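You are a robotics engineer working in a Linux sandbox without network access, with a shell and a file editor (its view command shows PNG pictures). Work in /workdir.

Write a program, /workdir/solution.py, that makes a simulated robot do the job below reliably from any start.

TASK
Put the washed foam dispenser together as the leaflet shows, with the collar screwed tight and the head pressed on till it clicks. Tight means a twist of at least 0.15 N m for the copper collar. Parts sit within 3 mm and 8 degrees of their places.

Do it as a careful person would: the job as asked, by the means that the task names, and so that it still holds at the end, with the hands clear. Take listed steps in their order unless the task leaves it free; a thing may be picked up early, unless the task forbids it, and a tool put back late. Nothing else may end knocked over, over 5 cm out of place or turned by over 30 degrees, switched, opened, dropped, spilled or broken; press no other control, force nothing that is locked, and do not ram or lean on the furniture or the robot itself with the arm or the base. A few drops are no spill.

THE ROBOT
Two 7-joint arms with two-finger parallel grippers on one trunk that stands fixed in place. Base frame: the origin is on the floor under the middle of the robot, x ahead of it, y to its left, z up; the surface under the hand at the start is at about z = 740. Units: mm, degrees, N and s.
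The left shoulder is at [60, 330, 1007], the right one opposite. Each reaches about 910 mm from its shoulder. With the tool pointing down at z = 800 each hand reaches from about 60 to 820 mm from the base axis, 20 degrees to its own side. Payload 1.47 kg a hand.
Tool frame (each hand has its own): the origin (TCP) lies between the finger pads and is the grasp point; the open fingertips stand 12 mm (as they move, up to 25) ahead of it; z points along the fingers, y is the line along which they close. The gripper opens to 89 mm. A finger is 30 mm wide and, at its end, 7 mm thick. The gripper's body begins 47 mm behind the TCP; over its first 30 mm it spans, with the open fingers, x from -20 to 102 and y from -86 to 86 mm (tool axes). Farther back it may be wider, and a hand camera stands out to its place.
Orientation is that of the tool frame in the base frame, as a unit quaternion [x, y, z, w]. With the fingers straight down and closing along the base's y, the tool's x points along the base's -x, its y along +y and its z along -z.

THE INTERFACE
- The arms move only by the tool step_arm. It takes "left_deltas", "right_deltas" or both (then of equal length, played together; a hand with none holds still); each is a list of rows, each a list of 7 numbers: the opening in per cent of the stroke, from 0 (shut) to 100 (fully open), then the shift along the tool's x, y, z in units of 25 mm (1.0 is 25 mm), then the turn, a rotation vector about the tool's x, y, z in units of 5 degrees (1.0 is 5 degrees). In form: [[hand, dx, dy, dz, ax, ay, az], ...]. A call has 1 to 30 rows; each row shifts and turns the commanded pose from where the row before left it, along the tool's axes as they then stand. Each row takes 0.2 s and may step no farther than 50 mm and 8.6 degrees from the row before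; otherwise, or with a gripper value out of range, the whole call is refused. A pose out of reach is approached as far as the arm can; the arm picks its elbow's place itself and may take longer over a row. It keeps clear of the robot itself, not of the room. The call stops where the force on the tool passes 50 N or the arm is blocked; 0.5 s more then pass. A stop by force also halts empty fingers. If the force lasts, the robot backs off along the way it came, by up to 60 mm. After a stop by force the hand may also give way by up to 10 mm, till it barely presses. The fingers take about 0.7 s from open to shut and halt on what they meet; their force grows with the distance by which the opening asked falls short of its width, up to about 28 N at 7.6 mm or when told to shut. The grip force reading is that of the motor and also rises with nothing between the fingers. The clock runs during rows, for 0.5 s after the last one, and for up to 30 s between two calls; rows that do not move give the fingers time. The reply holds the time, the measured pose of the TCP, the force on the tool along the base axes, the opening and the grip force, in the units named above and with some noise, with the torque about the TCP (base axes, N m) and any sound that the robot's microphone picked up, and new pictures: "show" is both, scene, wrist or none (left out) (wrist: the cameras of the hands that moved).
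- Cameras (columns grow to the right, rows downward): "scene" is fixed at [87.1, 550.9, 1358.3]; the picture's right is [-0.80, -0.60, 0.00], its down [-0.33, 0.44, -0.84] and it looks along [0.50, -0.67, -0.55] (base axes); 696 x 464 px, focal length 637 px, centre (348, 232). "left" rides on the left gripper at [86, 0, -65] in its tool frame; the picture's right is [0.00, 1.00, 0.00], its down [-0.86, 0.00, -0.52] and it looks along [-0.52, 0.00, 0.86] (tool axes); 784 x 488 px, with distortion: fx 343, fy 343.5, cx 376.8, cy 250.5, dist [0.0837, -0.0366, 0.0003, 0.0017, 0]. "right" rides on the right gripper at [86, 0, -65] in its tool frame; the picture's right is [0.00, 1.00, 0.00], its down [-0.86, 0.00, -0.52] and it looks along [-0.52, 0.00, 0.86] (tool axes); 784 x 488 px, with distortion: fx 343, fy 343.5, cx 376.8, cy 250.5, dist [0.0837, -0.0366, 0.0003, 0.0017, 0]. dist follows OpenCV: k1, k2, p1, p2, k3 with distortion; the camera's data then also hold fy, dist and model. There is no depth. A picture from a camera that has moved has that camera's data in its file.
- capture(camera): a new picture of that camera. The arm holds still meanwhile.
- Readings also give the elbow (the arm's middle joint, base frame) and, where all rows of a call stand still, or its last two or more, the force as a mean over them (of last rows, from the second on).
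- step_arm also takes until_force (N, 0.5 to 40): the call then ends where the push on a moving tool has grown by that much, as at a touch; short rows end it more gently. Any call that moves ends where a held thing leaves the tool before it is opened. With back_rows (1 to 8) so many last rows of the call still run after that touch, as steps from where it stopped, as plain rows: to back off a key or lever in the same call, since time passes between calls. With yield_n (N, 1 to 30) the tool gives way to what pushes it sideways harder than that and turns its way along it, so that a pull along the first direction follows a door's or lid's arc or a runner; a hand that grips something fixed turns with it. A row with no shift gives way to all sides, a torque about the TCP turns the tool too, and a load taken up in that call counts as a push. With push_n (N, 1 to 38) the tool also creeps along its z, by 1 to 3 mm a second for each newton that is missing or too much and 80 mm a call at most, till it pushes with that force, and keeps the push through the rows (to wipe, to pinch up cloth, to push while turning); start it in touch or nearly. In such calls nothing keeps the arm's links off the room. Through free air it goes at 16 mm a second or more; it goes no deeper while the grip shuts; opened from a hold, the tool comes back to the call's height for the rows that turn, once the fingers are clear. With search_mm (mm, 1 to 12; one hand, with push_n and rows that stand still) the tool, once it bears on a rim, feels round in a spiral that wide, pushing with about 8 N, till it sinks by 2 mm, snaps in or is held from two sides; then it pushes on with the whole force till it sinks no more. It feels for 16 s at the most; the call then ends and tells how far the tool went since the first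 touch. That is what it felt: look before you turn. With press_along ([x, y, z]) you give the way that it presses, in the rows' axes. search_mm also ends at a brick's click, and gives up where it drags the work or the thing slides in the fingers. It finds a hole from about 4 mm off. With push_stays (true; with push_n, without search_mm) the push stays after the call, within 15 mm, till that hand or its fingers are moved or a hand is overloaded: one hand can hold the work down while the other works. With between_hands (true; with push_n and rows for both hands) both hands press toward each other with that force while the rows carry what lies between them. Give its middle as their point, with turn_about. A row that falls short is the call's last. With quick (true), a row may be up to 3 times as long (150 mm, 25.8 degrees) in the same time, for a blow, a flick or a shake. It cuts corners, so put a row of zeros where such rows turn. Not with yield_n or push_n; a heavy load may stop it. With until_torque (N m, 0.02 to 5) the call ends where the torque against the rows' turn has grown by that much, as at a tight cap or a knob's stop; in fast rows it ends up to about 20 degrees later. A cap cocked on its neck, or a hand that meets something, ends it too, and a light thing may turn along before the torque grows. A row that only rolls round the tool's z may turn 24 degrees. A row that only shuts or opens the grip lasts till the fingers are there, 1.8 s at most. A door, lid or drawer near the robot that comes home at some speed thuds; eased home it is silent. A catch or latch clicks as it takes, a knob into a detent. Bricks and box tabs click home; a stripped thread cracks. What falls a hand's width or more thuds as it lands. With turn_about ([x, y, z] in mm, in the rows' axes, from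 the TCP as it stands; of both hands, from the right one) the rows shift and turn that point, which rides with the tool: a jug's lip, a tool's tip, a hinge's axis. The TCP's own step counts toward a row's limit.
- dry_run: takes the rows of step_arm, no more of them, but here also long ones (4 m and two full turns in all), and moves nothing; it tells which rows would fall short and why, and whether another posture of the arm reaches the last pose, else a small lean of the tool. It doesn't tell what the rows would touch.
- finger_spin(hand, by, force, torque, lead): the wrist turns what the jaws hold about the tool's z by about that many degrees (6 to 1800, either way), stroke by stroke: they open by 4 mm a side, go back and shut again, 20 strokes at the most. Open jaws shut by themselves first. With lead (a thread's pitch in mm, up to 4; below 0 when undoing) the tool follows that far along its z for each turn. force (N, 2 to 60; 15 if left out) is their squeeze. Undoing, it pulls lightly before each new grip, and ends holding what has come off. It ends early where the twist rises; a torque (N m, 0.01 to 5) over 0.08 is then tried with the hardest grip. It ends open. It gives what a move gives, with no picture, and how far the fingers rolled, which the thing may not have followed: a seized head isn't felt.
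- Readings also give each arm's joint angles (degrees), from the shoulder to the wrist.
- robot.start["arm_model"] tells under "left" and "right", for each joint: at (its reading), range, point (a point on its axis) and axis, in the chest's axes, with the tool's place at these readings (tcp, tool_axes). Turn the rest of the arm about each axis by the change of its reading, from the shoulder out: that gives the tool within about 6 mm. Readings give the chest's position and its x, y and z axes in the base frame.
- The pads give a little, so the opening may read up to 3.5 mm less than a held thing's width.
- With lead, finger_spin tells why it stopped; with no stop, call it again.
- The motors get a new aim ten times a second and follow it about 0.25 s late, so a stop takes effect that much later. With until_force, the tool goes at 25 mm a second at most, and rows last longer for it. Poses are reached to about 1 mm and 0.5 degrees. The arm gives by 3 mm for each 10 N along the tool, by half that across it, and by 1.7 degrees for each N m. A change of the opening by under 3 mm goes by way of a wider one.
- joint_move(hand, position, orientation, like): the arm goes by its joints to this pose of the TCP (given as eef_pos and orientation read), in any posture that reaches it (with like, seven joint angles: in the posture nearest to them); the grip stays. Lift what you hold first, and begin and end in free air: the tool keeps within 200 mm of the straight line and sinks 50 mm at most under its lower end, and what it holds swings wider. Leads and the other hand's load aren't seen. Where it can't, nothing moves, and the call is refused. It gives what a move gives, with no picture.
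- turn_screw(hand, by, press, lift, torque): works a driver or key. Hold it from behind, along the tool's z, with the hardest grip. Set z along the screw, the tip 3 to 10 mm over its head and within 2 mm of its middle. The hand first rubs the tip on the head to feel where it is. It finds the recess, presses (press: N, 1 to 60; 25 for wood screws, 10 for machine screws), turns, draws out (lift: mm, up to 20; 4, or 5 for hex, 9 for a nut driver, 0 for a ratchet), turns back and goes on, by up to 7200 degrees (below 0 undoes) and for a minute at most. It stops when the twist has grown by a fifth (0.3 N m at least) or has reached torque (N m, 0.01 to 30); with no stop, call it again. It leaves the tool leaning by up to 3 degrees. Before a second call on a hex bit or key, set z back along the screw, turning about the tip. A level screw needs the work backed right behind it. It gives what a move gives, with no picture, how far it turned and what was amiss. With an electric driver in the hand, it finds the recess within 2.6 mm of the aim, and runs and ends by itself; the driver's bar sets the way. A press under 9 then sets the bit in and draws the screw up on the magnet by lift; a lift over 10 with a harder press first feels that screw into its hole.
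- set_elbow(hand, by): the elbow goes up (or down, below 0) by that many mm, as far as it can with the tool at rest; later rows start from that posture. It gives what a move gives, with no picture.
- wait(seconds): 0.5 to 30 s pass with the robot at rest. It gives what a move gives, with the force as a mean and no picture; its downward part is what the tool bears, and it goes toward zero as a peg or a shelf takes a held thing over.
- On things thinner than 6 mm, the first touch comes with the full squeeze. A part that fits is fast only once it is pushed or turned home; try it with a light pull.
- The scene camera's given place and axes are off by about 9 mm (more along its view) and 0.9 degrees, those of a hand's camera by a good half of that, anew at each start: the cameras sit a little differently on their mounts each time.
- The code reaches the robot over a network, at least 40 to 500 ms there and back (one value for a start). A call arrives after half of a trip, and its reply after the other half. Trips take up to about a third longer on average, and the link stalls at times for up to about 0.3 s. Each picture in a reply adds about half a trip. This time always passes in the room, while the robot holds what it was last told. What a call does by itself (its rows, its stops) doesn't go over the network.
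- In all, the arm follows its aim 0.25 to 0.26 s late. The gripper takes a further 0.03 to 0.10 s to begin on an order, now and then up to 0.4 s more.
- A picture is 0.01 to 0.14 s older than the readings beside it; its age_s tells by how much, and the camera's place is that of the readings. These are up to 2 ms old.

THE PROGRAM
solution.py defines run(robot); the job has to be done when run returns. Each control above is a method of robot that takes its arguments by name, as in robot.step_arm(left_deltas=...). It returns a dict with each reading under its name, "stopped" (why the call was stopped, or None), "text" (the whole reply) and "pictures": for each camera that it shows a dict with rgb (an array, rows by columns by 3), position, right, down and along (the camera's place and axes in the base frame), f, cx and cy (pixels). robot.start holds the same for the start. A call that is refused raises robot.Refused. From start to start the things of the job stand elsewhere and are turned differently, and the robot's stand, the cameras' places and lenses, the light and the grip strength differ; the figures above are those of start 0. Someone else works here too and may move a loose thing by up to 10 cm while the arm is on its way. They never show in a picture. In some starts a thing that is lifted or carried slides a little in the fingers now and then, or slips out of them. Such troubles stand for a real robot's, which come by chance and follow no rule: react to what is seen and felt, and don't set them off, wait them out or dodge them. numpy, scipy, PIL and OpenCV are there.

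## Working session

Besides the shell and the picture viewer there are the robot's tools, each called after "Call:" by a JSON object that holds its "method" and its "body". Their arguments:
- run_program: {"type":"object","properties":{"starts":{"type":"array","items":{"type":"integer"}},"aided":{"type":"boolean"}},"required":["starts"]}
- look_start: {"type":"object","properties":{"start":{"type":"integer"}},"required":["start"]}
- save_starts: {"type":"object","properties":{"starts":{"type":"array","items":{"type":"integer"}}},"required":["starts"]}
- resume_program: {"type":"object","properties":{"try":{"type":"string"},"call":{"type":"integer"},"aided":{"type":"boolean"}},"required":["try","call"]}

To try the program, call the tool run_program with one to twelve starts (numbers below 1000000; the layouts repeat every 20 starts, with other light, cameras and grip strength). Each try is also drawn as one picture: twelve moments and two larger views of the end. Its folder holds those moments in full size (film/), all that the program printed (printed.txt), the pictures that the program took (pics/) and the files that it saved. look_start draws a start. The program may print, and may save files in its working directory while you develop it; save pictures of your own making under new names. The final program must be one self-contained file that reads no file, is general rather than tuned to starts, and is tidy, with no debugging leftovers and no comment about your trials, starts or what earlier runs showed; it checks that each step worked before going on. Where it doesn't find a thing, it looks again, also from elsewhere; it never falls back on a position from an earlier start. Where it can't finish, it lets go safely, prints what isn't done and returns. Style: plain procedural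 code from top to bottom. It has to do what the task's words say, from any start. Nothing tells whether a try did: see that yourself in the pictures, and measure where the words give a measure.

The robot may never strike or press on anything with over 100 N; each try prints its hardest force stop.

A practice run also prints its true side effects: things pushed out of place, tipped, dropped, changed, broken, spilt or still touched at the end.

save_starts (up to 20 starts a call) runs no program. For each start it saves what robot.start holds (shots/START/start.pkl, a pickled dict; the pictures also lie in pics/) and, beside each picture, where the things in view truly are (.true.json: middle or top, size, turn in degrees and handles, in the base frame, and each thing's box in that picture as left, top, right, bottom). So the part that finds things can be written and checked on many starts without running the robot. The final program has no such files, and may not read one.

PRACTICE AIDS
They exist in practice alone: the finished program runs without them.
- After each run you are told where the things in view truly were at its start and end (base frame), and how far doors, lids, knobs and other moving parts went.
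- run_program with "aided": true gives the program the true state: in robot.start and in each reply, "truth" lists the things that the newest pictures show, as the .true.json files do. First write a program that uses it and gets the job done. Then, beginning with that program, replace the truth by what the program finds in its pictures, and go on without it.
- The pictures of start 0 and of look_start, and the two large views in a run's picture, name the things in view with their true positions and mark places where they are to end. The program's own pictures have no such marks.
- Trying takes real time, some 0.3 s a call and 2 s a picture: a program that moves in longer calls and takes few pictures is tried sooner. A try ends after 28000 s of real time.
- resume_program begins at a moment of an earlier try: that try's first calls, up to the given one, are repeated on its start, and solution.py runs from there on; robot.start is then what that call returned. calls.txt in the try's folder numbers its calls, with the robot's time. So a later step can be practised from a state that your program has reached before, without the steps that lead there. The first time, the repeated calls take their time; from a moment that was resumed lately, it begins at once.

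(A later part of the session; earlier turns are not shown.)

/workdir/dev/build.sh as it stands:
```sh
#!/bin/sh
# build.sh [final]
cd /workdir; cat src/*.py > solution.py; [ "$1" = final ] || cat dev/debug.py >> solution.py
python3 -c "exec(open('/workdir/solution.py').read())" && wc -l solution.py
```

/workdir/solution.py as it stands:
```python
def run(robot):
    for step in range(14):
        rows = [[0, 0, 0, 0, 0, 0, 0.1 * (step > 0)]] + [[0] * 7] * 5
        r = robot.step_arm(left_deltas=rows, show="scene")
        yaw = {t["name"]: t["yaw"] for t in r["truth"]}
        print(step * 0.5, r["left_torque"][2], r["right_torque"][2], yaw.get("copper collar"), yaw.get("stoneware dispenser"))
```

```bash
cd /workdir && dev/build.sh final && grep -n "truth\|open(\|pickle\|imwrite" solution.py; sed -n 1,90p solution.py
```

```text
1691 solution.py
"""Puts the foam dispenser together: barrel, rod, spring, piston, screen, collar, head.

Lengths are in mm and angles in degrees. A pose is a 4 x 4 matrix in the base frame. A thing's own
frame has its origin in the middle of its foot and its z along its axis, upward once assembled.
"""
import contextlib
import functools
import itertools

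import cv2
import numpy as np
from scipy import ndimage
from scipy.optimize import least_squares
from scipy.sparse.csgraph import shortest_path
from scipy.spatial.distance import cdist
from scipy.spatial.transform import Rotation

# ------------------------------------------------------------------ geometry

X, Y, Z = np.eye(3)


def unit(v):
    return v / np.maximum(np.linalg.norm(v, axis=-1, keepdims=True), 1e-9)


def dot(a, b):
    return np.sum(a * b, axis=-1)


def length(v):
    return np.linalg.norm(v, axis=-1)


def wrap(angle):
    return (angle + 180) % 360 - 180


def bearing(v):
    return np.degrees(np.arctan2(v[1], v[0]))


def between(a, b):
    return np.degrees(np.arccos(np.clip(dot(unit(a), unit(b)), -1, 1)))


def shift(v):
    pose = np.eye(4)
    pose[:3, 3] = v
    return pose


def turn(v):
    """The rotation about v by its length."""
    pose = np.eye(4)
    pose[:3, :3] = cv2.Rodrigues(np.radians(np.asarray(v, float)))[0]
    return pose


def swing(a, b):
    """The smallest rotation that takes direction a to direction b."""
    return turn(unit(np.cross(a, b)) * between(a, b))


def about(point, rotation):
    return shift(point) @ rotation @ shift(-np.asarray(point))


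def inverse(pose):
    return np.linalg.inv(pose)


def apply(pose, points):
    return np.asarray(points, float) @ pose[:3, :3].T + pose[:3, 3]


def ring(radius, height, count=48):
    angle = np.linspace(0, 2 * np.pi, count, endpoint=False)
    return np.stack([radius * np.cos(angle), radius * np.sin(angle), np.full(count, float(height))], 1)


def grid(*values):
    return np.stack(np.meshgrid(*values, indexing="ij"), -1).reshape(-1, len(values)).astype(float)


# ------------------------------------------------------------------ the things and the robot


def lathe(*outline):
    """The corners of a convex turned piece, from (radius, height) pairs."""
```

Call:
{"method": "run_program", "body": {"starts": [200,201,202,203,204,205,206,207,208,209], "aided": false}}

```text
start 200: the program ran to its end; ended at 631 s after 274 calls; force stops 0; side effects: none; picture: runs/028_start200/film.png
truly, at the start (base frame, mm): stoneware dispenser middle [564.0, 68.0, 802.0], turned 21.0 degrees; pump barrel middle [514.0, -147.0, 764.0], turned 90.0 degrees; valve rod middle [434.0, -73.0, 778.0], turned -90.0 degrees; pump spring middle [415.0, 54.0, 758.0], turned -1.0 degrees; pump piston middle [446.0, -107.0, 768.0], turned -2.0 degrees; foam screen middle [404.0, 109.0, 751.0], turned -174.0 degrees; copper collar middle [372.0, -204.0, 759.0], turned 50.0 degrees; foamer head middle [599.0, -224.0, 757.0], turned 54.0 degrees; small silicone mat middle [469.0, -178.0, 753.0], turned -90.0 degrees; foam dispenser leaflet middle [763.0, -16.0, 873.0], turned -89.0 degrees
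truly, at the end (base frame, mm): stoneware dispenser middle [565.0, 69.0, 802.0], turned 21.0 degrees; pump piston middle [565.0, 70.0, 881.0], turned -167.0 degrees; copper collar middle [565.0, 69.0, 867.0], turned 12.0 degrees; foamer head middle [556.0, 78.0, 911.0], turned -44.0 degrees
Done: all parts are in, the collar is tight and the head has clicked.

start 201: the program ran to its end; ended at 610 s after 285 calls; force stops 0; side effects: none; picture: runs/028_start201/film.png
truly, at the start (base frame, mm): stoneware dispenser middle [442.0, 207.0, 802.0], turned 70.0 degrees; pump barrel middle [473.0, 13.0, 764.0], turned 90.0 degrees; valve rod middle [393.0, 87.0, 778.0], turned -90.0 degrees; pump spring middle [503.0, 274.0, 758.0], turned -11.0 degrees; pump piston middle [577.0, 0.0, 763.0], turned 29.0 degrees; foam screen middle [353.0, -67.0, 756.0], turned 23.0 degrees; copper collar middle [588.0, -103.0, 756.0], turned 31.0 degrees; foamer head middle [395.0, -209.0, 757.0], turned -34.0 degrees; small silicone mat middle [428.0, -18.0, 753.0], turned -90.0 degrees; foam dispenser leaflet middle [704.0, 265.0, 873.0], turned -102.0 degrees
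truly, at the end (base frame, mm): stoneware dispenser middle [441.0, 209.0, 802.0], turned 70.0 degrees; pump piston middle [440.0, 208.0, 881.0], turned -4.0 degrees; copper collar middle [441.0, 209.0, 867.0], turned -94.0 degrees; foamer head middle [445.0, 199.0, 912.0], turned 119.0 degrees
Done: all parts are in, the collar is tight and the head has clicked.

start 202: the program ran to its end; ended at 640 s after 286 calls; force stops 0; side effects: none; picture: runs/028_start202/film.png
truly, at the start (base frame, mm): stoneware dispenser middle [466.0, 134.0, 802.0], turned -154.0 degrees; pump barrel middle [442.0, -41.0, 764.0], turned 90.0 degrees; valve rod middle [363.0, 34.0, 778.0], turned -91.0 degrees; pump spring middle [402.0, -1.0, 763.0], turned -172.0 degrees; pump piston middle [348.0, 203.0, 763.0], turned 23.0 degrees; foam screen middle [501.0, -77.0, 751.0], turned -106.0 degrees; copper collar middle [301.0, 108.0, 756.0], turned -101.0 degrees; foamer head middle [272.0, -15.0, 757.0], turned -69.0 degrees; foam dispenser leaflet middle [668.0, 72.0, 873.0], turned -104.0 degrees; small silicone mat middle [397.0, -72.0, 753.0], turned -91.0 degrees
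truly, at the end (base frame, mm): stoneware dispenser middle [466.0, 133.0, 802.0], turned -157.0 degrees; pump piston middle [465.0, 133.0, 881.0], turned -87.0 degrees; copper collar middle [466.0, 133.0, 867.0], turned 130.0 degrees; foamer head middle [454.0, 134.0, 911.0], turned -1.0 degrees
Done: all parts are in, the collar is tight and the head has clicked.

start 203: the program ran to its end; ended at 570 s after 281 calls; force stops 0; side effects: none; picture: runs/028_start203/film.png
truly, at the start (base frame, mm): stoneware dispenser middle [493.0, 94.0, 802.0], turned 126.0 degrees; pump barrel middle [435.0, -89.0, 764.0], turned 90.0 degrees; valve rod middle [355.0, -15.0, 778.0], turned -90.0 degrees; pump spring middle [365.0, 204.0, 758.0], turned -7.0 degrees; pump piston middle [349.0, 157.0, 763.0], turned -62.0 degrees; foam screen middle [353.0, -328.0, 751.0], turned 151.0 degrees; copper collar middle [307.0, -151.0, 761.0], turned 180.0 degrees; foamer head middle [457.0, -307.0, 757.0], turned 24.0 degrees; small silicone mat middle [390.0, -120.0, 753.0], turned -90.0 degrees; foam dispenser leaflet middle [664.0, 94.0, 873.0], turned -92.0 degrees
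truly, at the end (base frame, mm): stoneware dispenser middle [492.0, 93.0, 802.0], turned 123.0 degrees; pump piston middle [492.0, 92.0, 881.0], turned 177.0 degrees; copper collar middle [492.0, 93.0, 867.0], turned -156.0 degrees; foamer head middle [503.0, 95.0, 912.0], turned -164.0 degrees
Done: all parts are in, the collar is tight and the head has clicked.

start 204: the program ran to its end; ended at 641 s after 310 calls; force stops 0; side effects: none; picture: runs/028_start204/film.png
truly, at the start (base frame, mm): stoneware dispenser middle [576.0, 154.0, 802.0], turned 80.0 degrees; pump barrel middle [545.0, -87.0, 764.0], turned 91.0 degrees; valve rod middle [464.0, -14.0, 778.0], turned -89.0 degrees; pump spring middle [635.0, -63.0, 758.0], turned -45.0 degrees; pump piston middle [379.0, -121.0, 763.0], turned 157.0 degrees; foam screen middle [388.0, 15.0, 751.0], turned 105.0 degrees; copper collar middle [361.0, -214.0, 756.0], turned -15.0 degrees; foamer head middle [456.0, -304.0, 757.0], turned 41.0 degrees; small silicone mat middle [501.0, -119.0, 753.0], turned -89.0 degrees
truly, at the end (base frame, mm): stoneware dispenser middle [575.0, 153.0, 802.0], turned 80.0 degrees; pump piston middle [575.0, 153.0, 881.0], turned 29.0 degrees; copper collar middle [575.0, 153.0, 867.0], turned 100.0 degrees; foamer head middle [582.0, 144.0, 912.0], turned 128.0 degrees
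Done: all parts are in, the collar is tight and the head has clicked.

start 205: the program ran to its end; ended at 680 s after 283 calls; force stops 0; side effects: none; picture: runs/028_start205/film.png
truly, at the start (base frame, mm): stoneware dispenser middle [485.0, 259.0, 802.0], turned 164.0 degrees; pump barrel middle [419.0, 13.0, 764.0], turned 92.0 degrees; valve rod middle [337.0, 85.0, 778.0], turned -88.0 degrees; pump spring middle [493.0, 98.0, 758.0], turned -83.0 degrees; pump piston middle [520.0, -118.0, 763.0], turned -105.0 degrees; foam screen middle [435.0, 124.0, 745.0], turned 13.0 degrees; copper collar middle [406.0, -170.0, 759.0], turned 104.0 degrees; foamer head middle [347.0, 191.0, 757.0], turned 166.0 degrees; foam dispenser leaflet middle [669.0, 248.0, 873.0], turned -91.0 degrees; small silicone mat middle [375.0, -19.0, 753.0], turned -88.0 degrees
truly, at the end (base frame, mm): stoneware dispenser middle [485.0, 258.0, 802.0], turned 163.0 degrees; pump piston middle [484.0, 258.0, 881.0], turned -31.0 degrees; copper collar middle [485.0, 258.0, 867.0], turned 158.0 degrees; foamer head middle [495.0, 257.0, 912.0], turned 179.0 degrees
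Done: all parts are in, the collar is tight and the head has clicked.

start 206: the program ran to its end; ended at 609 s after 277 calls; force stops 0; side effects: none; picture: runs/028_start206/film.png
truly, at the start (base frame, mm): stoneware dispenser middle [414.0, 168.0, 802.0], turned -83.0 degrees; pump barrel middle [493.0, -43.0, 764.0], turned 97.0 degrees; valve rod middle [405.0, 21.0, 778.0], turned -83.0 degrees; pump spring middle [537.0, 161.0, 758.0], turned 63.0 degrees; pump piston middle [533.0, 46.0, 766.0], turned 96.0 degrees; foam screen middle [612.0, -173.0, 751.0], turned 47.0 degrees; copper collar middle [484.0, -165.0, 761.0], turned -95.0 degrees; foamer head middle [375.0, 91.0, 757.0], turned -177.0 degrees; small silicone mat middle [452.0, -79.0, 753.0], turned -83.0 degrees; foam dispenser leaflet middle [749.0, 166.0, 873.0], turned -103.0 degrees
truly, at the end (base frame, mm): stoneware dispenser middle [413.0, 169.0, 802.0], turned -84.0 degrees; pump piston middle [413.0, 170.0, 881.0], turned 21.0 degrees; copper collar middle [413.0, 169.0, 867.0], turned 110.0 degrees; foamer head middle [421.0, 178.0, 912.0], turned -135.0 degrees
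Done: all parts are in, the collar is tight and the head has clicked.

start 207: the program ran to its end; ended at 617 s after 277 calls; force stops 0; side effects: none; picture: runs/028_start207/film.png
truly, at the start (base frame, mm): stoneware dispenser middle [518.0, 192.0, 802.0], turned -44.0 degrees; pump barrel middle [548.0, 8.0, 764.0], turned 91.0 degrees; valve rod middle [467.0, 81.0, 778.0], turned -89.0 degrees; pump spring middle [464.0, 267.0, 758.0], turned 163.0 degrees; pump piston middle [624.0, 136.0, 763.0], turned -165.0 degrees; foam screen middle [610.0, -86.0, 751.0], turned 9.0 degrees; copper collar middle [519.0, -166.0, 760.0], turned 159.0 degrees; foamer head middle [390.0, 208.0, 757.0], turned 57.0 degrees; small silicone mat middle [503.0, -24.0, 753.0], turned -89.0 degrees; foam dispenser leaflet middle [761.0, 82.0, 873.0], turned -87.0 degrees
truly, at the end (base frame, mm): stoneware dispenser middle [519.0, 190.0, 802.0], turned -45.0 degrees; pump piston middle [520.0, 190.0, 881.0], turned 72.0 degrees; copper collar middle [519.0, 190.0, 867.0], turned 64.0 degrees; foamer head middle [531.0, 187.0, 911.0], turned 166.0 degrees
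Done: all parts are in, the collar is tight and the head has clicked.

start 208: the program ran to its end; ended at 586 s after 285 calls; force stops 0; side effects: none; picture: runs/028_start208/film.png
truly, at the start (base frame, mm): stoneware dispenser middle [508.0, 194.0, 802.0], turned 115.0 degrees; pump barrel middle [532.0, -97.0, 764.0], turned 88.0 degrees; valve rod middle [455.0, -19.0, 778.0], turned -92.0 degrees; pump spring middle [625.0, -67.0, 758.0], turned -118.0 degrees; pump piston middle [515.0, 64.0, 763.0], turned -98.0 degrees; foam screen middle [484.0, 115.0, 751.0], turned -44.0 degrees; copper collar middle [614.0, -160.0, 756.0], turned -97.0 degrees; foamer head middle [504.0, -328.0, 757.0], turned -171.0 degrees; small silicone mat middle [486.0, -126.0, 753.0], turned -92.0 degrees
truly, at the end (base frame, mm): stoneware dispenser middle [509.0, 194.0, 802.0], turned 114.0 degrees; pump piston middle [508.0, 194.0, 881.0], turned 4.0 degrees; copper collar middle [509.0, 194.0, 867.0], turned 92.0 degrees; foamer head middle [497.0, 191.0, 911.0], turned 15.0 degrees
Done: all parts are in, the collar is tight and the head has clicked.

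start 209: the program ran to its end; ended at 649 s after 286 calls; force stops 0; side effects: none; picture: runs/028_start209/film.png
truly, at the start (base frame, mm): stoneware dispenser middle [508.0, 378.0, 802.0], turned -30.0 degrees; pump barrel middle [535.0, 61.0, 764.0], turned 90.0 degrees; valve rod middle [455.0, 135.0, 778.0], turned -90.0 degrees; pump spring middle [411.0, 88.0, 763.0], turned -56.0 degrees; pump piston middle [601.0, 42.0, 763.0], turned 64.0 degrees; foam screen middle [538.0, -179.0, 751.0], turned 90.0 degrees; copper collar middle [395.0, 142.0, 760.0], turned 3.0 degrees; foamer head middle [381.0, 11.0, 752.0], turned 51.0 degrees; small silicone mat middle [490.0, 30.0, 753.0], turned -90.0 degrees; foam dispenser leaflet middle [747.0, 129.0, 873.0], turned -86.0 degrees
truly, at the end (base frame, mm): stoneware dispenser middle [508.0, 378.0, 802.0], turned -30.0 degrees; pump piston middle [508.0, 379.0, 881.0], turned 158.0 degrees; copper collar middle [508.0, 378.0, 867.0], turned -1.0 degrees; foamer head middle [518.0, 373.0, 912.0], turned 152.0 degrees
Done: all parts are in, the collar is tight and the head has clicked.
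```

View /workdir/runs/028_start204/film.png

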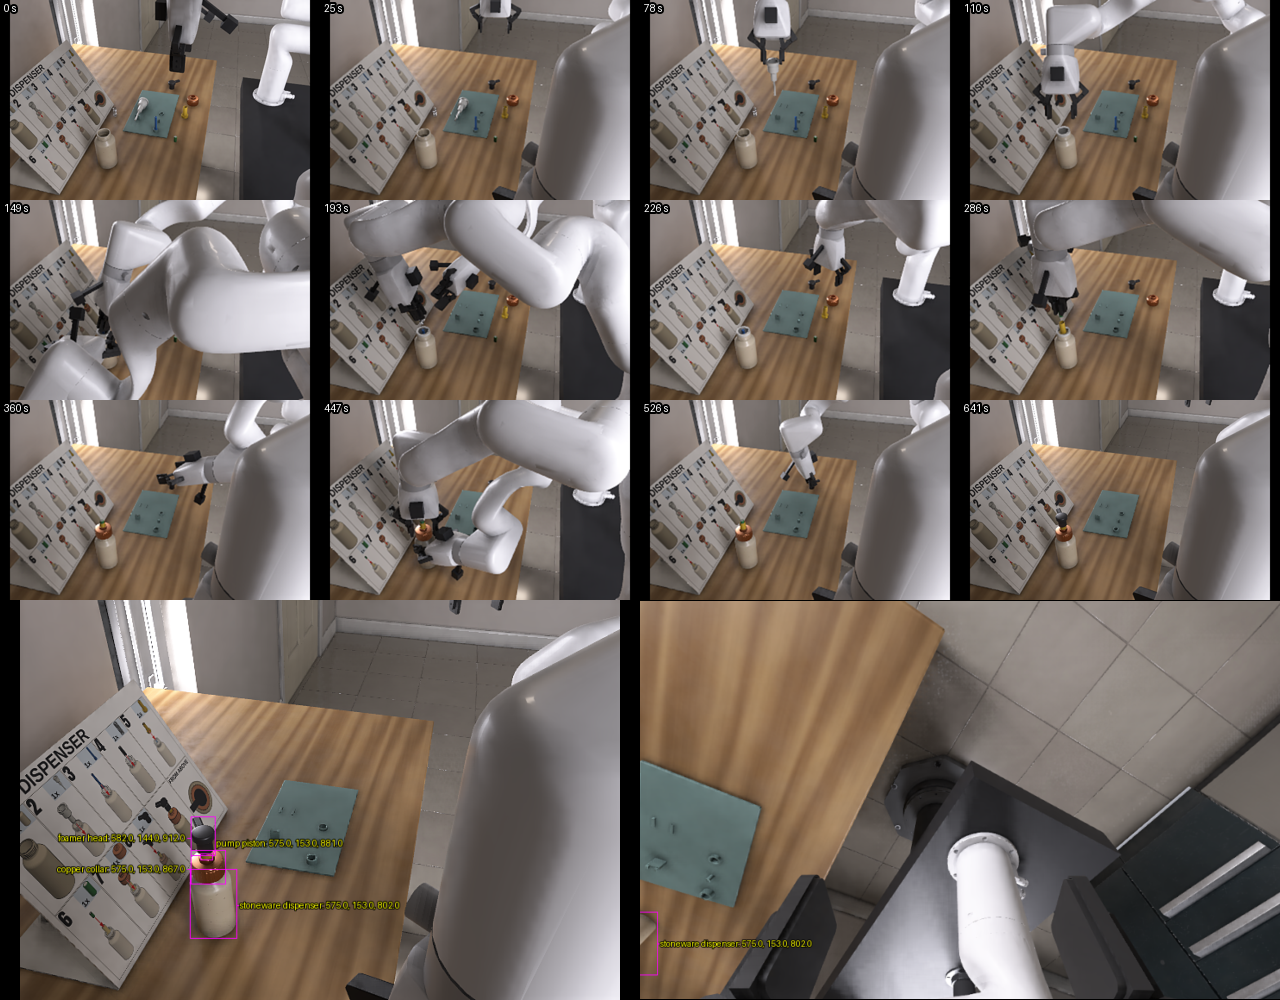

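```bash
cd /workdir && cp solution.py /tmp/solution_028.py && for d in runs/028_*; do echo "== $d"; cat $d/printed.txt; done; ls runs/028_start204 runs/028_start204/film
```

```text
== runs/028_start200
Done: all parts are in, the collar is tight and the head has clicked.
== runs/028_start201
Done: all parts are in, the collar is tight and the head has clicked.
== runs/028_start202
Done: all parts are in, the collar is tight and the head has clicked.
== runs/028_start203
Done: all parts are in, the collar is tight and the head has clicked.
== runs/028_start204
Done: all parts are in, the collar is tight and the head has clicked.
== runs/028_start205
Done: all parts are in, the collar is tight and the head has clicked.
== runs/028_start206
Done: all parts are in, the collar is tight and the head has clicked.
== runs/028_start207
Done: all parts are in, the collar is tight and the head has clicked.
== runs/028_start208
Done: all parts are in, the collar is tight and the head has clicked.
== runs/028_start209
Done: all parts are in, the collar is tight and the head has clicked.
runs/028_start204:
calls.txt
film
film.png
pics
printed.txt
solution.py

runs/028_start204/film:
00_0s.png
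01_25s.png
02_78s.png
03_110s.png
04_149s.png
05_193s.png
06_226s.png
07_286s.png
08_360s.png
09_447s.png
10_526s.png
11_641s.png
```

Call:
{"method": "run_program", "body": {"starts": [210,211,212,213,214,215,216,217,218,219], "aided": false}}

```text
start 210: the program ran to its end; ended at 765 s after 342 calls; force stops 0; side effects: none; picture: runs/029_start210/film.png
truly, at the start (base frame, mm): stoneware dispenser middle [555.0, 315.0, 802.0], turned 30.0 degrees; pump barrel middle [535.0, 61.0, 764.0], turned 91.0 degrees; valve rod middle [455.0, 135.0, 778.0], turned -90.0 degrees; pump spring middle [417.0, 117.0, 763.0], turned 16.0 degrees; pump piston middle [636.0, -88.0, 763.0], turned -108.0 degrees; foam screen middle [493.0, -12.0, 756.0], turned -158.0 degrees; copper collar middle [356.0, 51.0, 756.0], turned -46.0 degrees; foamer head middle [497.0, 200.0, 757.0], turned 66.0 degrees; small silicone mat middle [490.0, 30.0, 753.0], turned -90.0 degrees
truly, at the end (base frame, mm): stoneware dispenser middle [553.0, 315.0, 802.0], turned 29.0 degrees; copper collar middle [553.0, 315.0, 867.0], turned 29.0 degrees; foamer head middle [549.0, 304.0, 912.0], turned 74.0 degrees
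Done: all parts are in, the collar is tight and the head has clicked.

start 211: the program ran to its end; ended at 577 s after 275 calls; force stops 0; side effects: none; picture: runs/029_start211/film.png
truly, at the start (base frame, mm): stoneware dispenser middle [561.0, 162.0, 802.0], turned 129.0 degrees; pump barrel middle [535.0, -39.0, 764.0], turned 91.0 degrees; valve rod middle [455.0, 35.0, 778.0], turned -90.0 degrees; pump spring middle [374.0, -187.0, 758.0], turned 145.0 degrees; pump piston middle [454.0, -267.0, 763.0], turned -178.0 degrees; foam screen middle [488.0, 208.0, 751.0], turned 97.0 degrees; copper collar middle [573.0, -279.0, 756.0], turned -147.0 degrees; foamer head middle [345.0, -97.0, 757.0], turned -91.0 degrees; small silicone mat middle [490.0, -70.0, 753.0], turned -90.0 degrees
truly, at the end (base frame, mm): stoneware dispenser middle [560.0, 162.0, 802.0], turned 128.0 degrees; pump piston middle [560.0, 162.0, 881.0], turned 61.0 degrees; copper collar middle [560.0, 162.0, 867.0], turned 88.0 degrees; foamer head middle [550.0, 156.0, 911.0], turned 29.0 degrees
Done: all parts are in, the collar is tight and the head has clicked.

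start 212: the program ran to its end; ended at 580 s after 285 calls; force stops 0; side effects: none; picture: runs/029_start212/film.png
truly, at the start (base frame, mm): stoneware dispenser middle [382.0, 274.0, 802.0], turned -122.0 degrees; pump barrel middle [435.0, 11.0, 764.0], turned 91.0 degrees; valve rod middle [355.0, 85.0, 778.0], turned -90.0 degrees; pump spring middle [501.0, -30.0, 758.0], turned 10.0 degrees; pump piston middle [505.0, 53.0, 763.0], turned -9.0 degrees; foam screen middle [507.0, 147.0, 751.0], turned 47.0 degrees; copper collar middle [266.0, -170.0, 756.0], turned 26.0 degrees; foamer head middle [531.0, -106.0, 757.0], turned 48.0 degrees; small silicone mat middle [390.0, -20.0, 753.0], turned -90.0 degrees; foam dispenser leaflet middle [653.0, 176.0, 873.0], turned -87.0 degrees
truly, at the end (base frame, mm): stoneware dispenser middle [382.0, 274.0, 802.0], turned -123.0 degrees; pump piston middle [383.0, 274.0, 881.0], turned -81.0 degrees; copper collar middle [382.0, 274.0, 867.0], turned 42.0 degrees; foamer head middle [393.0, 271.0, 912.0], turned 166.0 degrees
Done: all parts are in, the collar is tight and the head has clicked.

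start 213: the program ran to its end; ended at 596 s after 280 calls; force stops 0; side effects: none; picture: runs/029_start213/film.png
truly, at the start (base frame, mm): stoneware dispenser middle [504.0, 173.0, 802.0], turned 8.0 degrees; pump barrel middle [435.0, -39.0, 764.0], turned 90.0 degrees; valve rod middle [355.0, 35.0, 778.0], turned -90.0 degrees; pump spring middle [444.0, -254.0, 758.0], turned -150.0 degrees; pump piston middle [271.0, -175.0, 763.0], turned 45.0 degrees; foam screen middle [477.0, -16.0, 751.0], turned -172.0 degrees; copper collar middle [459.0, 71.0, 759.0], turned -174.0 degrees; foamer head middle [482.0, -193.0, 757.0], turned -19.0 degrees; small silicone mat middle [390.0, -70.0, 753.0], turned -90.0 degrees; foam dispenser leaflet middle [659.0, 88.0, 873.0], turned -90.0 degrees
truly, at the end (base frame, mm): stoneware dispenser middle [505.0, 171.0, 802.0], turned 7.0 degrees; pump piston middle [505.0, 171.0, 881.0], turned -111.0 degrees; copper collar middle [505.0, 171.0, 867.0], turned -45.0 degrees; foamer head middle [510.0, 161.0, 912.0], turned 120.0 degrees
Done: all parts are in, the collar is tight and the head has clicked.

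start 214: the program ran to its end; ended at 740 s after 310 calls; force stops 0; side effects: none; picture: runs/029_start214/film.png
truly, at the start (base frame, mm): stoneware dispenser middle [469.0, 249.0, 802.0], turned -103.0 degrees; pump barrel middle [585.0, -39.0, 764.0], turned 91.0 degrees; valve rod middle [505.0, 35.0, 778.0], turned -90.0 degrees; pump spring middle [540.0, -68.0, 763.0], turned -127.0 degrees; pump piston middle [454.0, 167.0, 763.0], turned 28.0 degrees; foam screen middle [594.0, 51.0, 756.0], turned -165.0 degrees; copper collar middle [416.0, -59.0, 756.0], turned -117.0 degrees; foamer head middle [454.0, 94.0, 757.0], turned 127.0 degrees; small silicone mat middle [540.0, -70.0, 753.0], turned -90.0 degrees
truly, at the end (base frame, mm): stoneware dispenser middle [469.0, 251.0, 802.0], turned -104.0 degrees; pump piston middle [468.0, 251.0, 881.0], turned 103.0 degrees; copper collar middle [469.0, 251.0, 867.0], turned -134.0 degrees; foamer head middle [479.0, 252.0, 912.0], turned -179.0 degrees
Done: all parts are in, the collar is tight and the head has clicked.

start 215: the program ran to its end; ended at 678 s after 311 calls; force stops 0; side effects: none; picture: runs/029_start215/film.png
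truly, at the start (base frame, mm): stoneware dispenser middle [380.0, 300.0, 802.0], turned 22.0 degrees; pump barrel middle [535.0, 61.0, 764.0], turned 90.0 degrees; valve rod middle [455.0, 135.0, 778.0], turned -90.0 degrees; pump spring middle [483.0, 100.0, 763.0], turned -131.0 degrees; pump piston middle [534.0, 290.0, 763.0], turned 19.0 degrees; foam screen middle [396.0, 1.0, 745.0], turned 90.0 degrees; copper collar middle [343.0, -53.0, 756.0], turned 72.0 degrees; foamer head middle [629.0, -87.0, 757.0], turned 78.0 degrees; small silicone mat middle [490.0, 30.0, 753.0], turned -90.0 degrees
truly, at the end (base frame, mm): stoneware dispenser middle [381.0, 300.0, 802.0], turned 21.0 degrees; pump piston middle [381.0, 300.0, 881.0], turned 176.0 degrees; copper collar middle [381.0, 300.0, 867.0], turned -66.0 degrees; foamer head middle [375.0, 290.0, 911.0], turned 60.0 degrees
Done: all parts are in, the collar is tight and the head has clicked.

start 216: the program ran to its end; ended at 612 s after 301 calls; force stops 0; side effects: none; picture: runs/029_start216/film.png
truly, at the start (base frame, mm): stoneware dispenser middle [408.0, 133.0, 802.0], turned -71.0 degrees; pump barrel middle [535.0, -39.0, 764.0], turned 91.0 degrees; valve rod middle [455.0, 35.0, 778.0], turned -90.0 degrees; pump spring middle [583.0, 29.0, 758.0], turned -36.0 degrees; pump piston middle [353.0, -126.0, 763.0], turned 147.0 degrees; foam screen middle [562.0, 191.0, 751.0], turned 116.0 degrees; copper collar middle [390.0, -277.0, 756.0], turned -116.0 degrees; foamer head middle [607.0, -31.0, 757.0], turned 30.0 degrees; small silicone mat middle [490.0, -70.0, 753.0], turned -90.0 degrees; foam dispenser leaflet middle [765.0, 112.0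, 873.0], turned -88.0 degrees
truly, at the end (base frame, mm): stoneware dispenser middle [409.0, 132.0, 802.0], turned -73.0 degrees; pump piston middle [410.0, 132.0, 881.0], turned 42.0 degrees; copper collar middle [409.0, 132.0, 867.0], turned 58.0 degrees; foamer head middle [420.0, 134.0, 912.0], turned -168.0 degrees
Done: all parts are in, the collar is tight and the head has clicked.

start 217: the program ran to its end; ended at 675 s after 308 calls; force stops 0; side effects: none; picture: runs/029_start217/film.png
truly, at the start (base frame, mm): stoneware dispenser middle [302.0, 241.0, 802.0], turned -123.0 degrees; pump barrel middle [435.0, 11.0, 764.0], turned 91.0 degrees; valve rod middle [355.0, 85.0, 778.0], turned -90.0 degrees; pump spring middle [261.0, 67.0, 758.0], turned 151.0 degrees; pump piston middle [397.0, 245.0, 763.0], turned 36.0 degrees; foam screen middle [388.0, -56.0, 756.0], turned 125.0 degrees; copper collar middle [240.0, -22.0, 756.0], turned 169.0 degrees; foamer head middle [541.0, -84.0, 757.0], turned -150.0 degrees; small silicone mat middle [390.0, -20.0, 753.0], turned -90.0 degrees; foam dispenser leaflet middle [641.0, 268.0, 873.0], turned -75.0 degrees
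truly, at the end (base frame, mm): stoneware dispenser middle [303.0, 242.0, 802.0], turned -124.0 degrees; pump piston middle [302.0, 241.0, 881.0], turned 9.0 degrees; copper collar middle [303.0, 242.0, 867.0], turned -136.0 degrees; foamer head middle [292.0, 235.0, 911.0], turned 30.0 degrees
Done: all parts are in, the collar is tight and the head has clicked.

start 218: the program ran to its end; ended at 682 s after 308 calls; force stops 0; side effects: none; picture: runs/029_start218/film.png
truly, at the start (base frame, mm): stoneware dispenser middle [631.0, 211.0, 802.0], turned -59.0 degrees; pump barrel middle [585.0, 11.0, 764.0], turned 91.0 degrees; valve rod middle [505.0, 85.0, 778.0], turned -90.0 degrees; pump spring middle [470.0, 186.0, 758.0], turned -160.0 degrees; pump piston middle [404.0, 7.0, 763.0], turned -154.0 degrees; foam screen middle [420.0, 47.0, 751.0], turned 103.0 degrees; copper collar middle [420.0, -134.0, 756.0], turned 59.0 degrees; foamer head middle [660.0, -84.0, 757.0], turned -64.0 degrees; small silicone mat middle [540.0, -20.0, 753.0], turned -90.0 degrees
truly, at the end (base frame, mm): stoneware dispenser middle [632.0, 210.0, 802.0], turned -53.0 degrees; pump piston middle [632.0, 211.0, 881.0], turned 168.0 degrees; copper collar middle [632.0, 210.0, 867.0], turned 121.0 degrees; foamer head middle [626.0, 220.0, 911.0], turned -56.0 degrees
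Done: all parts are in, the collar is tight and the head has clicked.

start 219: the program ran to its end; ended at 577 s after 281 calls; force stops 0; side effects: none; picture: runs/029_start219/film.png
truly, at the start (base frame, mm): stoneware dispenser middle [604.0, 181.0, 802.0], turned -93.0 degrees; pump barrel middle [585.0, 11.0, 764.0], turned 91.0 degrees; valve rod middle [505.0, 85.0, 778.0], turned -90.0 degrees; pump spring middle [486.0, 166.0, 758.0], turned -167.0 degrees; pump piston middle [536.0, 149.0, 763.0], turned -89.0 degrees; foam screen middle [464.0, -47.0, 756.0], turned -86.0 degrees; copper collar middle [677.0, -87.0, 756.0], turned -84.0 degrees; foamer head middle [407.0, -6.0, 757.0], turned 48.0 degrees; small silicone mat middle [540.0, -20.0, 753.0], turned -90.0 degrees
truly, at the end (base frame, mm): stoneware dispenser middle [604.0, 180.0, 802.0], turned -94.0 degrees; pump piston middle [604.0, 180.0, 881.0], turned 44.0 degrees; copper collar middle [604.0, 180.0, 867.0], turned 120.0 degrees; foamer head middle [598.0, 171.0, 912.0], turned 59.0 degrees
Done: all parts are in, the collar is tight and the head has clicked.
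```

```bash
cd /workdir; for d in runs/029_*; do echo "== $d: $(cat $d/printed.txt | wc -l) lines, $(ls $d/pics/*.png | wc -l) pics"; done; cat src/i_run.py; head -5 runs/029_start210/calls.txt; ls runs/029_start210/pics | head
```

```text
== runs/029_start210: 1 lines, 83 pics
== runs/029_start211: 1 lines, 65 pics
== runs/029_start212: 1 lines, 65 pics
== runs/029_start213: 1 lines, 65 pics
== runs/029_start214: 1 lines, 74 pics
== runs/029_start215: 1 lines, 74 pics
== runs/029_start216: 1 lines, 74 pics
== runs/029_start217: 1 lines, 74 pics
== runs/029_start218: 1 lines, 74 pics
== runs/029_start219: 1 lines, 65 pics
# ------------------------------------------------------------------ screwing and pressing

PITCH = 3
COLLAR_HOME = 111  # the height of the collar's foot over the bottle's, screwed down
HEAD_HOME = 155  # the same for the head, clicked on
COLLAR_GAPE = 56
PRESS_GAPE = 12
STROKE = 96  # the turn that keeps the fingers well clear of the hand that holds the bottle


def collar_grip(yaw, height=0):
    reach, width, _ = GRIPS["collar"][0]
    return pointing(seat("collar", COLLAR_HOME + reach + fingertip(width) + height)[:3, 3], yaw)


def hold_approach(side):
    """From where, against its place on the bottle, the holding hand comes in."""
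    return apply(turn(Z * side), [50, 0, 25])


def plan_screwing(sides):
    """Which hand turns the collar, and from which of these sides the other one holds the bottle."""
    best, centre = {"cost": np.inf}, WHERE["bottle"][:3, 3]
    room, around = things(), things("bottle", *list(SEATS)[:-1])
    for hand, side in itertools.product(HANDS, sides):
        grips = [collar_grip(side + 180 + part * STROKE) for part in (0, 0.5, -0.5)]
        joints, cost = posture(hand, grips[0])
        cost += short(-abs(joints[6]) - STROKE / 2, -150, 4) + posture(hand, shift(Z * 75) @ grips[0], joints)[1] / 3
        cost += cost < best["cost"] and max(crowding(hand, grip, COLLAR_GAPE, joints, around) for grip in grips)
        if cost < best["cost"]:
            holds = [(66 - pitch, pointing(seat("collar", height)[:3, 3], side, -pitch) @ shift(-Z * 13))
                     for pitch, height in ((63, 80), (66, 86))]
            swept = [arm_at(hand, grip, COLLAR_GAPE, joints) for grip in grips]
            effort, hold, hold_joints = easiest(OTHER[hand], holds, WIDE, np.vstack([room, *swept]), hold_approach(side))
            if cost + effort < best["cost"]:
                best = {"cost": cost + effort, "hand": hand, "side": side, "joints": joints, "hold": hold, "hold_joints": hold_joints}
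    if best["cost"] == np.inf:
        raise RuntimeError("there is no room to hold the bottle and turn the collar")
    return best


def twist(robot, hand, angle, stride, torque):
    """Turns the tool clockwise along the thread; tells whether the twist rose by that torque on the way."""
    count = int(np.ceil(abs(angle) / stride))
    step = shift(Z * PITCH * angle / count / 360) @ turn(Z * angle / count)
    play(robot, hand, [row(hand, step)] * count, AIM[hand] @ np.linalg.matrix_power(step, count), until_torque=torque)
    return "torque" in (READ["stopped"] or "")


def release_bottle(robot, way):
    holder = OTHER[way["hand"]]
    set_jaws(robot, holder, WIDE)
    park(robot, way["hand"])
    glide(robot, holder, shift(hold_approach(way["side"])) @ way["hold"], stride=12)
    park(robot, holder)


def hold_bottle(robot, done):
    """Grips the bottle from the side so that it can't turn along; returns the plan for both hands."""
    sides = range(0, 360, 12)
    for _ in range(6):
        way = plan_screwing(sides)
        sides = [side for side in sides if side != way["side"]]
        holder = OTHER[way["hand"]]
        park(robot, way["hand"])
        if not try_travel(robot, holder, shift(hold_approach(way["side"])) @ way["hold"], way["hold_joints"]):
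            continue
        set_jaws(robot, holder, WIDE)
        if still_there("bottle", [look(robot, holder)]) is not None and glide(robot, holder, way["hold"], until_force=4):
            set_jaws(robot, holder, 66)
            set_jaws(robot, holder, 0)
            set_jaws(robot, way["hand"], COLLAR_GAPE)
            if abs(opening(holder) - 59) < 3.5 and try_travel(robot, way["hand"], collar_grip(way["side"] + 180, 75), way["joints"]):
                return way
        release_bottle(robot, way)
        find_bottle(robot, done, survey(robot))
    raise RuntimeError("can't get hold of the bottle")


def stroke(robot, way, angle):
    """Turns the collar once, with a light grip; tells whether it met resistance."""
    hand = way["hand"]
    glide(robot, hand, collar_grip(way["side"] + 180 + angle / 2), until_force=6)
    set_jaws(robot, hand, GRIPS["collar"][0][1] - 2.5)
    resisted = twist(robot, hand, angle, 8, 0.1)
    set_jaws(robot, hand, COLLAR_GAPE)
    return resisted


def tighten(robot, way):
    """Turns the collar slowly with a firm grip; tells whether it twice stood a twist well over 0.15 N m."""
    hand = way["hand"]
    for torque in (0.24, 0.19):
        glide(robot, hand, collar_grip(way["side"] + 180 + STROKE / 4), until_force=6)
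        set_jaws(robot, hand, 0)
        tight = all(twist(robot, hand, 24, 0.8, torque) for _ in range(2))
        set_jaws(robot, hand, COLLAR_GAPE)
        if tight:
            return True
    return False


def screw_collar(robot, done):
    """Screws the collar down tight. One that jams on the way is undone and run on anew."""
    jammed = False
    for _ in range(3):
        way = hold_bottle(robot, done + ["collar"])
        hand, tight = way["hand"], False
        if lift(robot, hand, -75, until_force=4):
            for _ in range(6 * jammed):
                stroke(robot, way, -STROKE)
            tight = any(stroke(robot, way, STROKE) and tighten(robot, way) for _ in range(18))
        glide(robot, hand, collar_grip(way["side"] + 180, 75), stride=12)
        release_bottle(robot, way)
        height = inspect(robot, "collar", done, side_views(robot, "collar"))
        if height is None:
            bring(robot, "collar", done)
        elif tight and level(WHERE["collar"]) < COLLAR_HOME + 3:
            WHERE["collar"] = seat("collar", COLLAR_HOME)
            return
        jammed = tight and height is not None
    raise RuntimeError("the collar won't screw down tight")


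def press_head(robot, confirmed):
    """Presses on the head, harder each time, with fingertips parted to keep it level; tells whether it is home."""
    home, ways = seat("head", HEAD_HOME + fingertip(PRESS_GAPE))[:3, 3] + 2 * middle("head"), []
    for hand in HANDS:
        options = [(0, pointing(home + Z * 13, yaw)) for yaw in range(0, 360, 15)]
        ways.append((*easiest(hand, options, PRESS_GAPE, things(), Z * 50), hand))
    _, pose, joints, hand = min(ways, key=lambda way: way[0])
    if pose is None:
        raise RuntimeError("there is no room to press the head")
    park(robot, OTHER[hand])
    travel(robot, hand, shift(Z * 40) @ pose, joints)
    if not confirmed and still_there("head", [look(robot, hand)]) is None:
        return False
    set_jaws(robot, hand, PRESS_GAPE)
    for force in (12, 18, 26):
        glide(robot, hand, pose, stride=8)
        glide(robot, hand, shift(-Z * 25) @ pose, stride=1.5, until_force=force)
        down, clicked = abs(tool(hand)[2, 3] - home[2]) < 2.5, any("snap" in sound for sound in HEARD)
        if down and clicked or not READ["stopped"]:
            break
    glide(robot, hand, shift(Z * 40) @ pose, stride=5)
    return down or clicked


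def click_head(robot, done):
    """Presses the head home. One that doesn't click is looked for and, after a second try, set on anew."""
    for attempt in range(6):
        if press_head(robot, attempt > 0):
            return
        views = side_views(robot, "head")
        height = inspect(robot, "head", done, views)
        if height is not None:
            WHERE["head"] = refine("head", WHERE["head"], views)[0]
        if height is None or height > SEATED or attempt % 2:
            bring(robot, "head", done)
    raise RuntimeError("the head won't click on")


def stand_clear(robot):
    """Puts down what is still held, opens the hands and takes them away."""
    for hand in list(HELD):
        with contextlib.suppress(RuntimeError, robot.Refused):
            put_down(robot, hand, opening(hand))
    for hand in sorted(HANDS, key=lambda side: -tool(side)[2, 3]):
        with contextlib.suppress(RuntimeError, robot.Refused):
            if hand not in HELD:
                set_jaws(robot, hand, WIDE)
                park(robot, hand)


def run(robot):
    for memory in (READ, HEARD, HELD, TRIED, WHERE):
        memory.clear()
    READ.update(robot.start)
    for hand in HANDS:
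        AIM[hand], JAWS[hand], MOUNT[hand] = tool(hand), WIDE, np.eye(4)
        LAST_VIEW[hand] = make_view(hand, robot.start["pictures"][hand])
    done = []
    try:
        first_look(robot)
        for name in SEATS:
            bring(robot, name, done)
            if name == "collar":
                screw_collar(robot, done)
            if name == "head":
                click_head(robot, done)
            done.append(name)
        print("Done: all parts are in, the collar is tight and the head has clicked.")
    except (RuntimeError, robot.Refused) as trouble:
        print(f"Not done: {', '.join(name for name in SEATS if name not in done)} ({trouble}).")
    stand_clear(robot)


1 3.9 s joint_move
2 8.2 s joint_move
3 8.5 s capture
4 11.2 s joint_move
5 11.4 s capture
000_left.json
000_left.png
000_right.json
000_right.png
000_scene.json
000_scene.png
004_left.json
004_left.png
006_left.json
006_left.png
```

View /workdir/runs/029_start210/film.png

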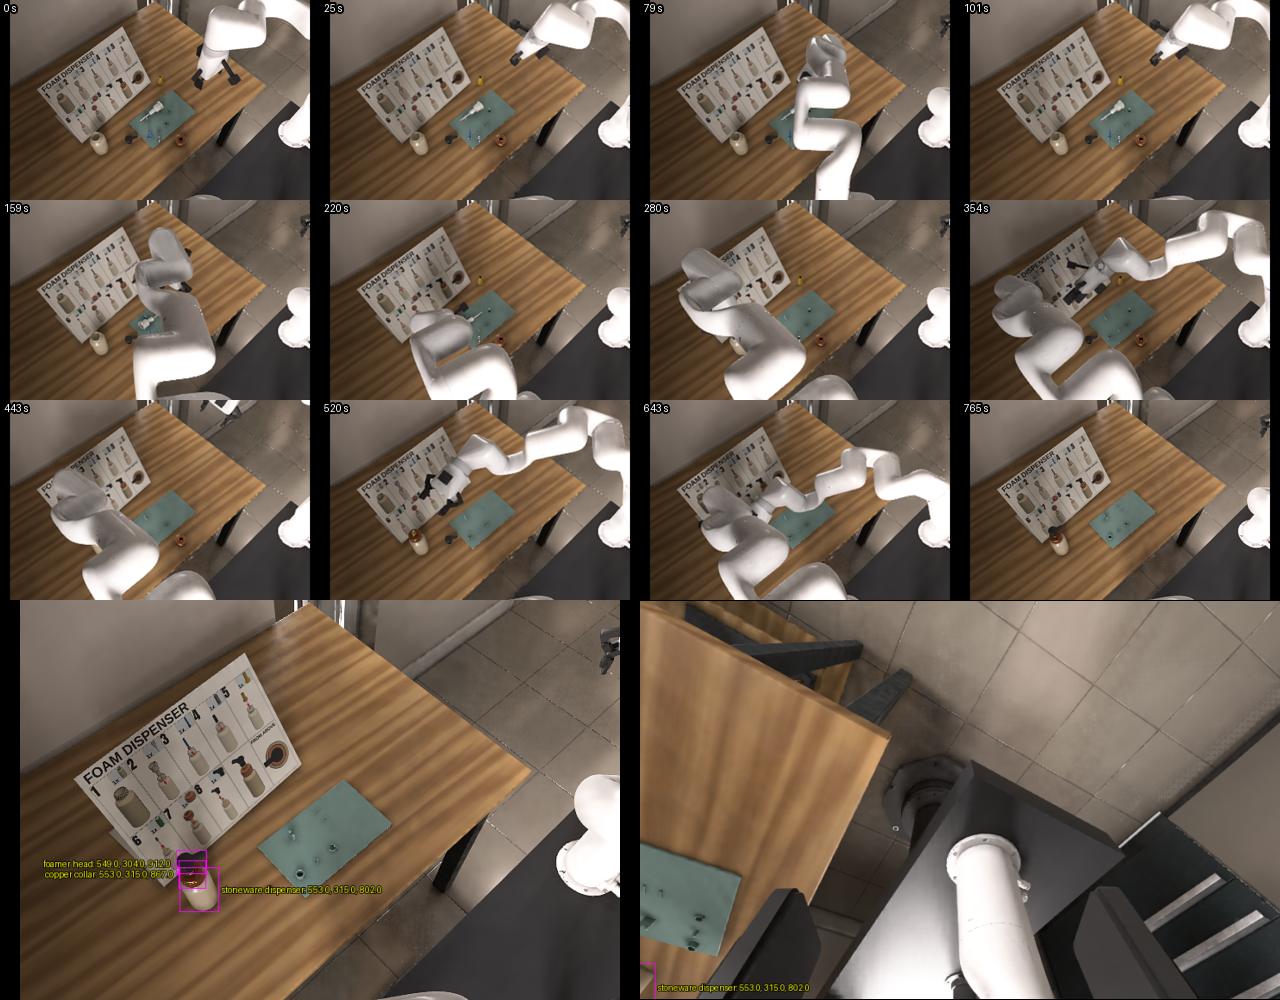

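```bash
cd /workdir && grep -n "def bring" -A62 src/h_job.py; for s in 211 210 214 215 216 217 218; do echo "== $s"; ls runs/029_start$s/pics/*.png | xargs -n1 basename | sed 's/.png//; s/_left/L/; s/_right/R/; s/_scene/S/' | tr '\n' ' '; echo; done; for d in runs/028_*; do echo "$d $(ls $d/pics/*.png | wc -l)"; done; ls runs/028_start204/pics/*.png | xargs -n1 basename | sed 's/.png//; s/_left/L/; s/_right/R/; s/_scene/S/' | tr '\n' ' '
```

```text
474:def bring(robot, name, done):
475-    """Gets a part into its seat, starting over wherever it is moved, dropped or caught."""
476-    confirmed = False
477-    for _ in range(10):
478-        way, place = choose_way(name), apply(WHERE[name], middle(name))
479-        height = inspect(robot, name, done, way and transfer(robot, name, way, confirmed, done))
480-        if height is not None and height < SEATED:
481-            return
482-        confirmed = length(apply(WHERE[name], middle(name)) - place) < 3
483-    raise RuntimeError(f"the {name} can't be gripped or won't go in")
484-
485-
== 211
000L 000R 000S 004L 006L 009L 011L 015R 018R 020R 022R 026R 038R 041L 044L 045R 052L 053R 059L 068L 072R 074L 075R 082L 083R 088L 096L 099R 101L 102R 109L 110R 115L 118R 126R 129L 131L 132R 139L 140R 146R 153R 156L 158L 159R 165L 166R 171R 179R 181L 183L 184R 191L 192R 200R 275L 277R 282L 289L 291R 294L 295R 302L 303R 307L 
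== 210
000L 000R 000S 004L 006L 009L 011L 015R 018R 020R 022R 028L 037L 040L 042L 044L 048R 051R 053R 055R 060L 075L 077L 079L 081L 085R 087R 090R 092R 097L 105L 109R 111L 112R 119L 120R 126L 134L 137R 139L 140R 147L 148R 154L 162L 165R 167L 168R 175L 176R 182L 186L 193L 197R 199L 200R 206L 207R 213L 220L 224R 226L 227R 233L 234R 240L 247L 250R 252L 254R 260L 261R 267R 340L 343R 348L 355L 360R 362L 363R 370L 371R 376L 
== 214
000L 000R 000S 004L 006L 009L 011L 015R 018R 020R 023R 026R 038R 041L 044L 045R 052L 053R 060L 069L 074R 076L 078R 085L 086R 092L 100L 103R 105L 107R 114L 115R 122L 125L 134L 138R 140L 141R 148L 149R 155L 163L 166R 168L 169R 176L 177R 183L 186L 188L 190L 192L 196R 198R 200R 202R 208L 216L 219R 221L 222R 229L 230R 235R 310L 313R 319L 326L 329R 331L 332R 342L 343R 349L 
== 215
000L 000R 000S 004L 006L 009L 011L 015R 018R 020R 022R 028L 037L 041R 044L 045R 052L 053R 059L 068L 072R 074L 075R 082L 083R 090L 099L 102R 105L 106R 113L 114R 119L 123L 131L 134R 136L 137R 144L 145R 151L 161L 164R 167L 168R 174L 175R 182L 185L 187L 189L 191L 195R 197R 199R 201R 206L 214L 217R 219L 220R 228L 229R 234R 308L 311R 316R 323R 326L 328L 329R 337L 338R 342L 
== 216
000L 000R 000S 004L 006L 008L 011L 015R 017R 019R 022R 025R 034R 037L 040L 041R 048L 049R 055L 064L 070R 073L 074R 081L 082R 087R 096R 099L 101L 102R 109L 110R 115L 117L 125L 129R 131L 132R 139L 140R 144L 152L 154R 157L 158R 164L 165R 170L 178L 180R 182L 183R 190L 191R 198L 273L 278R 282L 284L 286L 288L 290L 294R 296R 298R 300R 305L 313L 317R 319L 320R 328L 329R 333R 
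== 217
000L 000R 000S 004L 006L 009L 011L 015R 018R 020R 022R 027L 037L 041R 044L 045R 052L 053R 059L 068L 072R 074L 075R 083L 084R 088R 096R 100L 102L 103R 110L 111R 116L 121R 129R 131L 133L 134R 141L 142R 147L 155L 160R 162L 164R 170L 171R 178L 186L 189R 191L 192R 199L 200R 207R 282L 285R 289R 297L 299L 301L 303L 308R 310R 312R 314R 316R 324R 326L 328L 329R 336L 337R 343R 
== 218
000L 000R 000S 004L 006L 009L 011L 015R 018R 020R 022R 025R 037R 040L 043L 044R 051L 052R 058L 068L 073R 075L 076R 084L 085R 093L 101L 105R 107L 108R 115L 116R 123L 127L 135L 138R 140L 141R 148L 149R 155L 162L 165R 167L 168R 174L 175R 179L 186L 190R 192L 193R 201L 202R 207R 282L 286R 292L 294L 296L 298L 300L 304R 306R 308R 310R 314L 322L 325R 327L 328R 335L 336R 342L 
runs/028_start200 65
runs/028_start201 65
runs/028_start202 65
runs/028_start203 65
runs/028_start204 74
runs/028_start205 65
runs/028_start206 65
runs/028_start207 65
runs/028_start208 65
runs/028_start209 65
000L 000R 000S 004L 006L 008L 011L 015R 017R 020R 022R 026R 035R 038L 041L 042R 049L 050R 056R 064R 067L 069L 070R 077L 078R 087L 096L 101R 103L 104R 111L 112R 119L 123L 131L 133R 135L 136R 143L 144R 148L 156L 159R 161L 162R 168L 169R 174L 182L 184R 186L 187R 195L 196R 203R 278L 280R 283R 294L 296L 298L 300L 305R 307R 309R 311R 315L 324L 327R 329L 330R 337L 338R 344L 
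```

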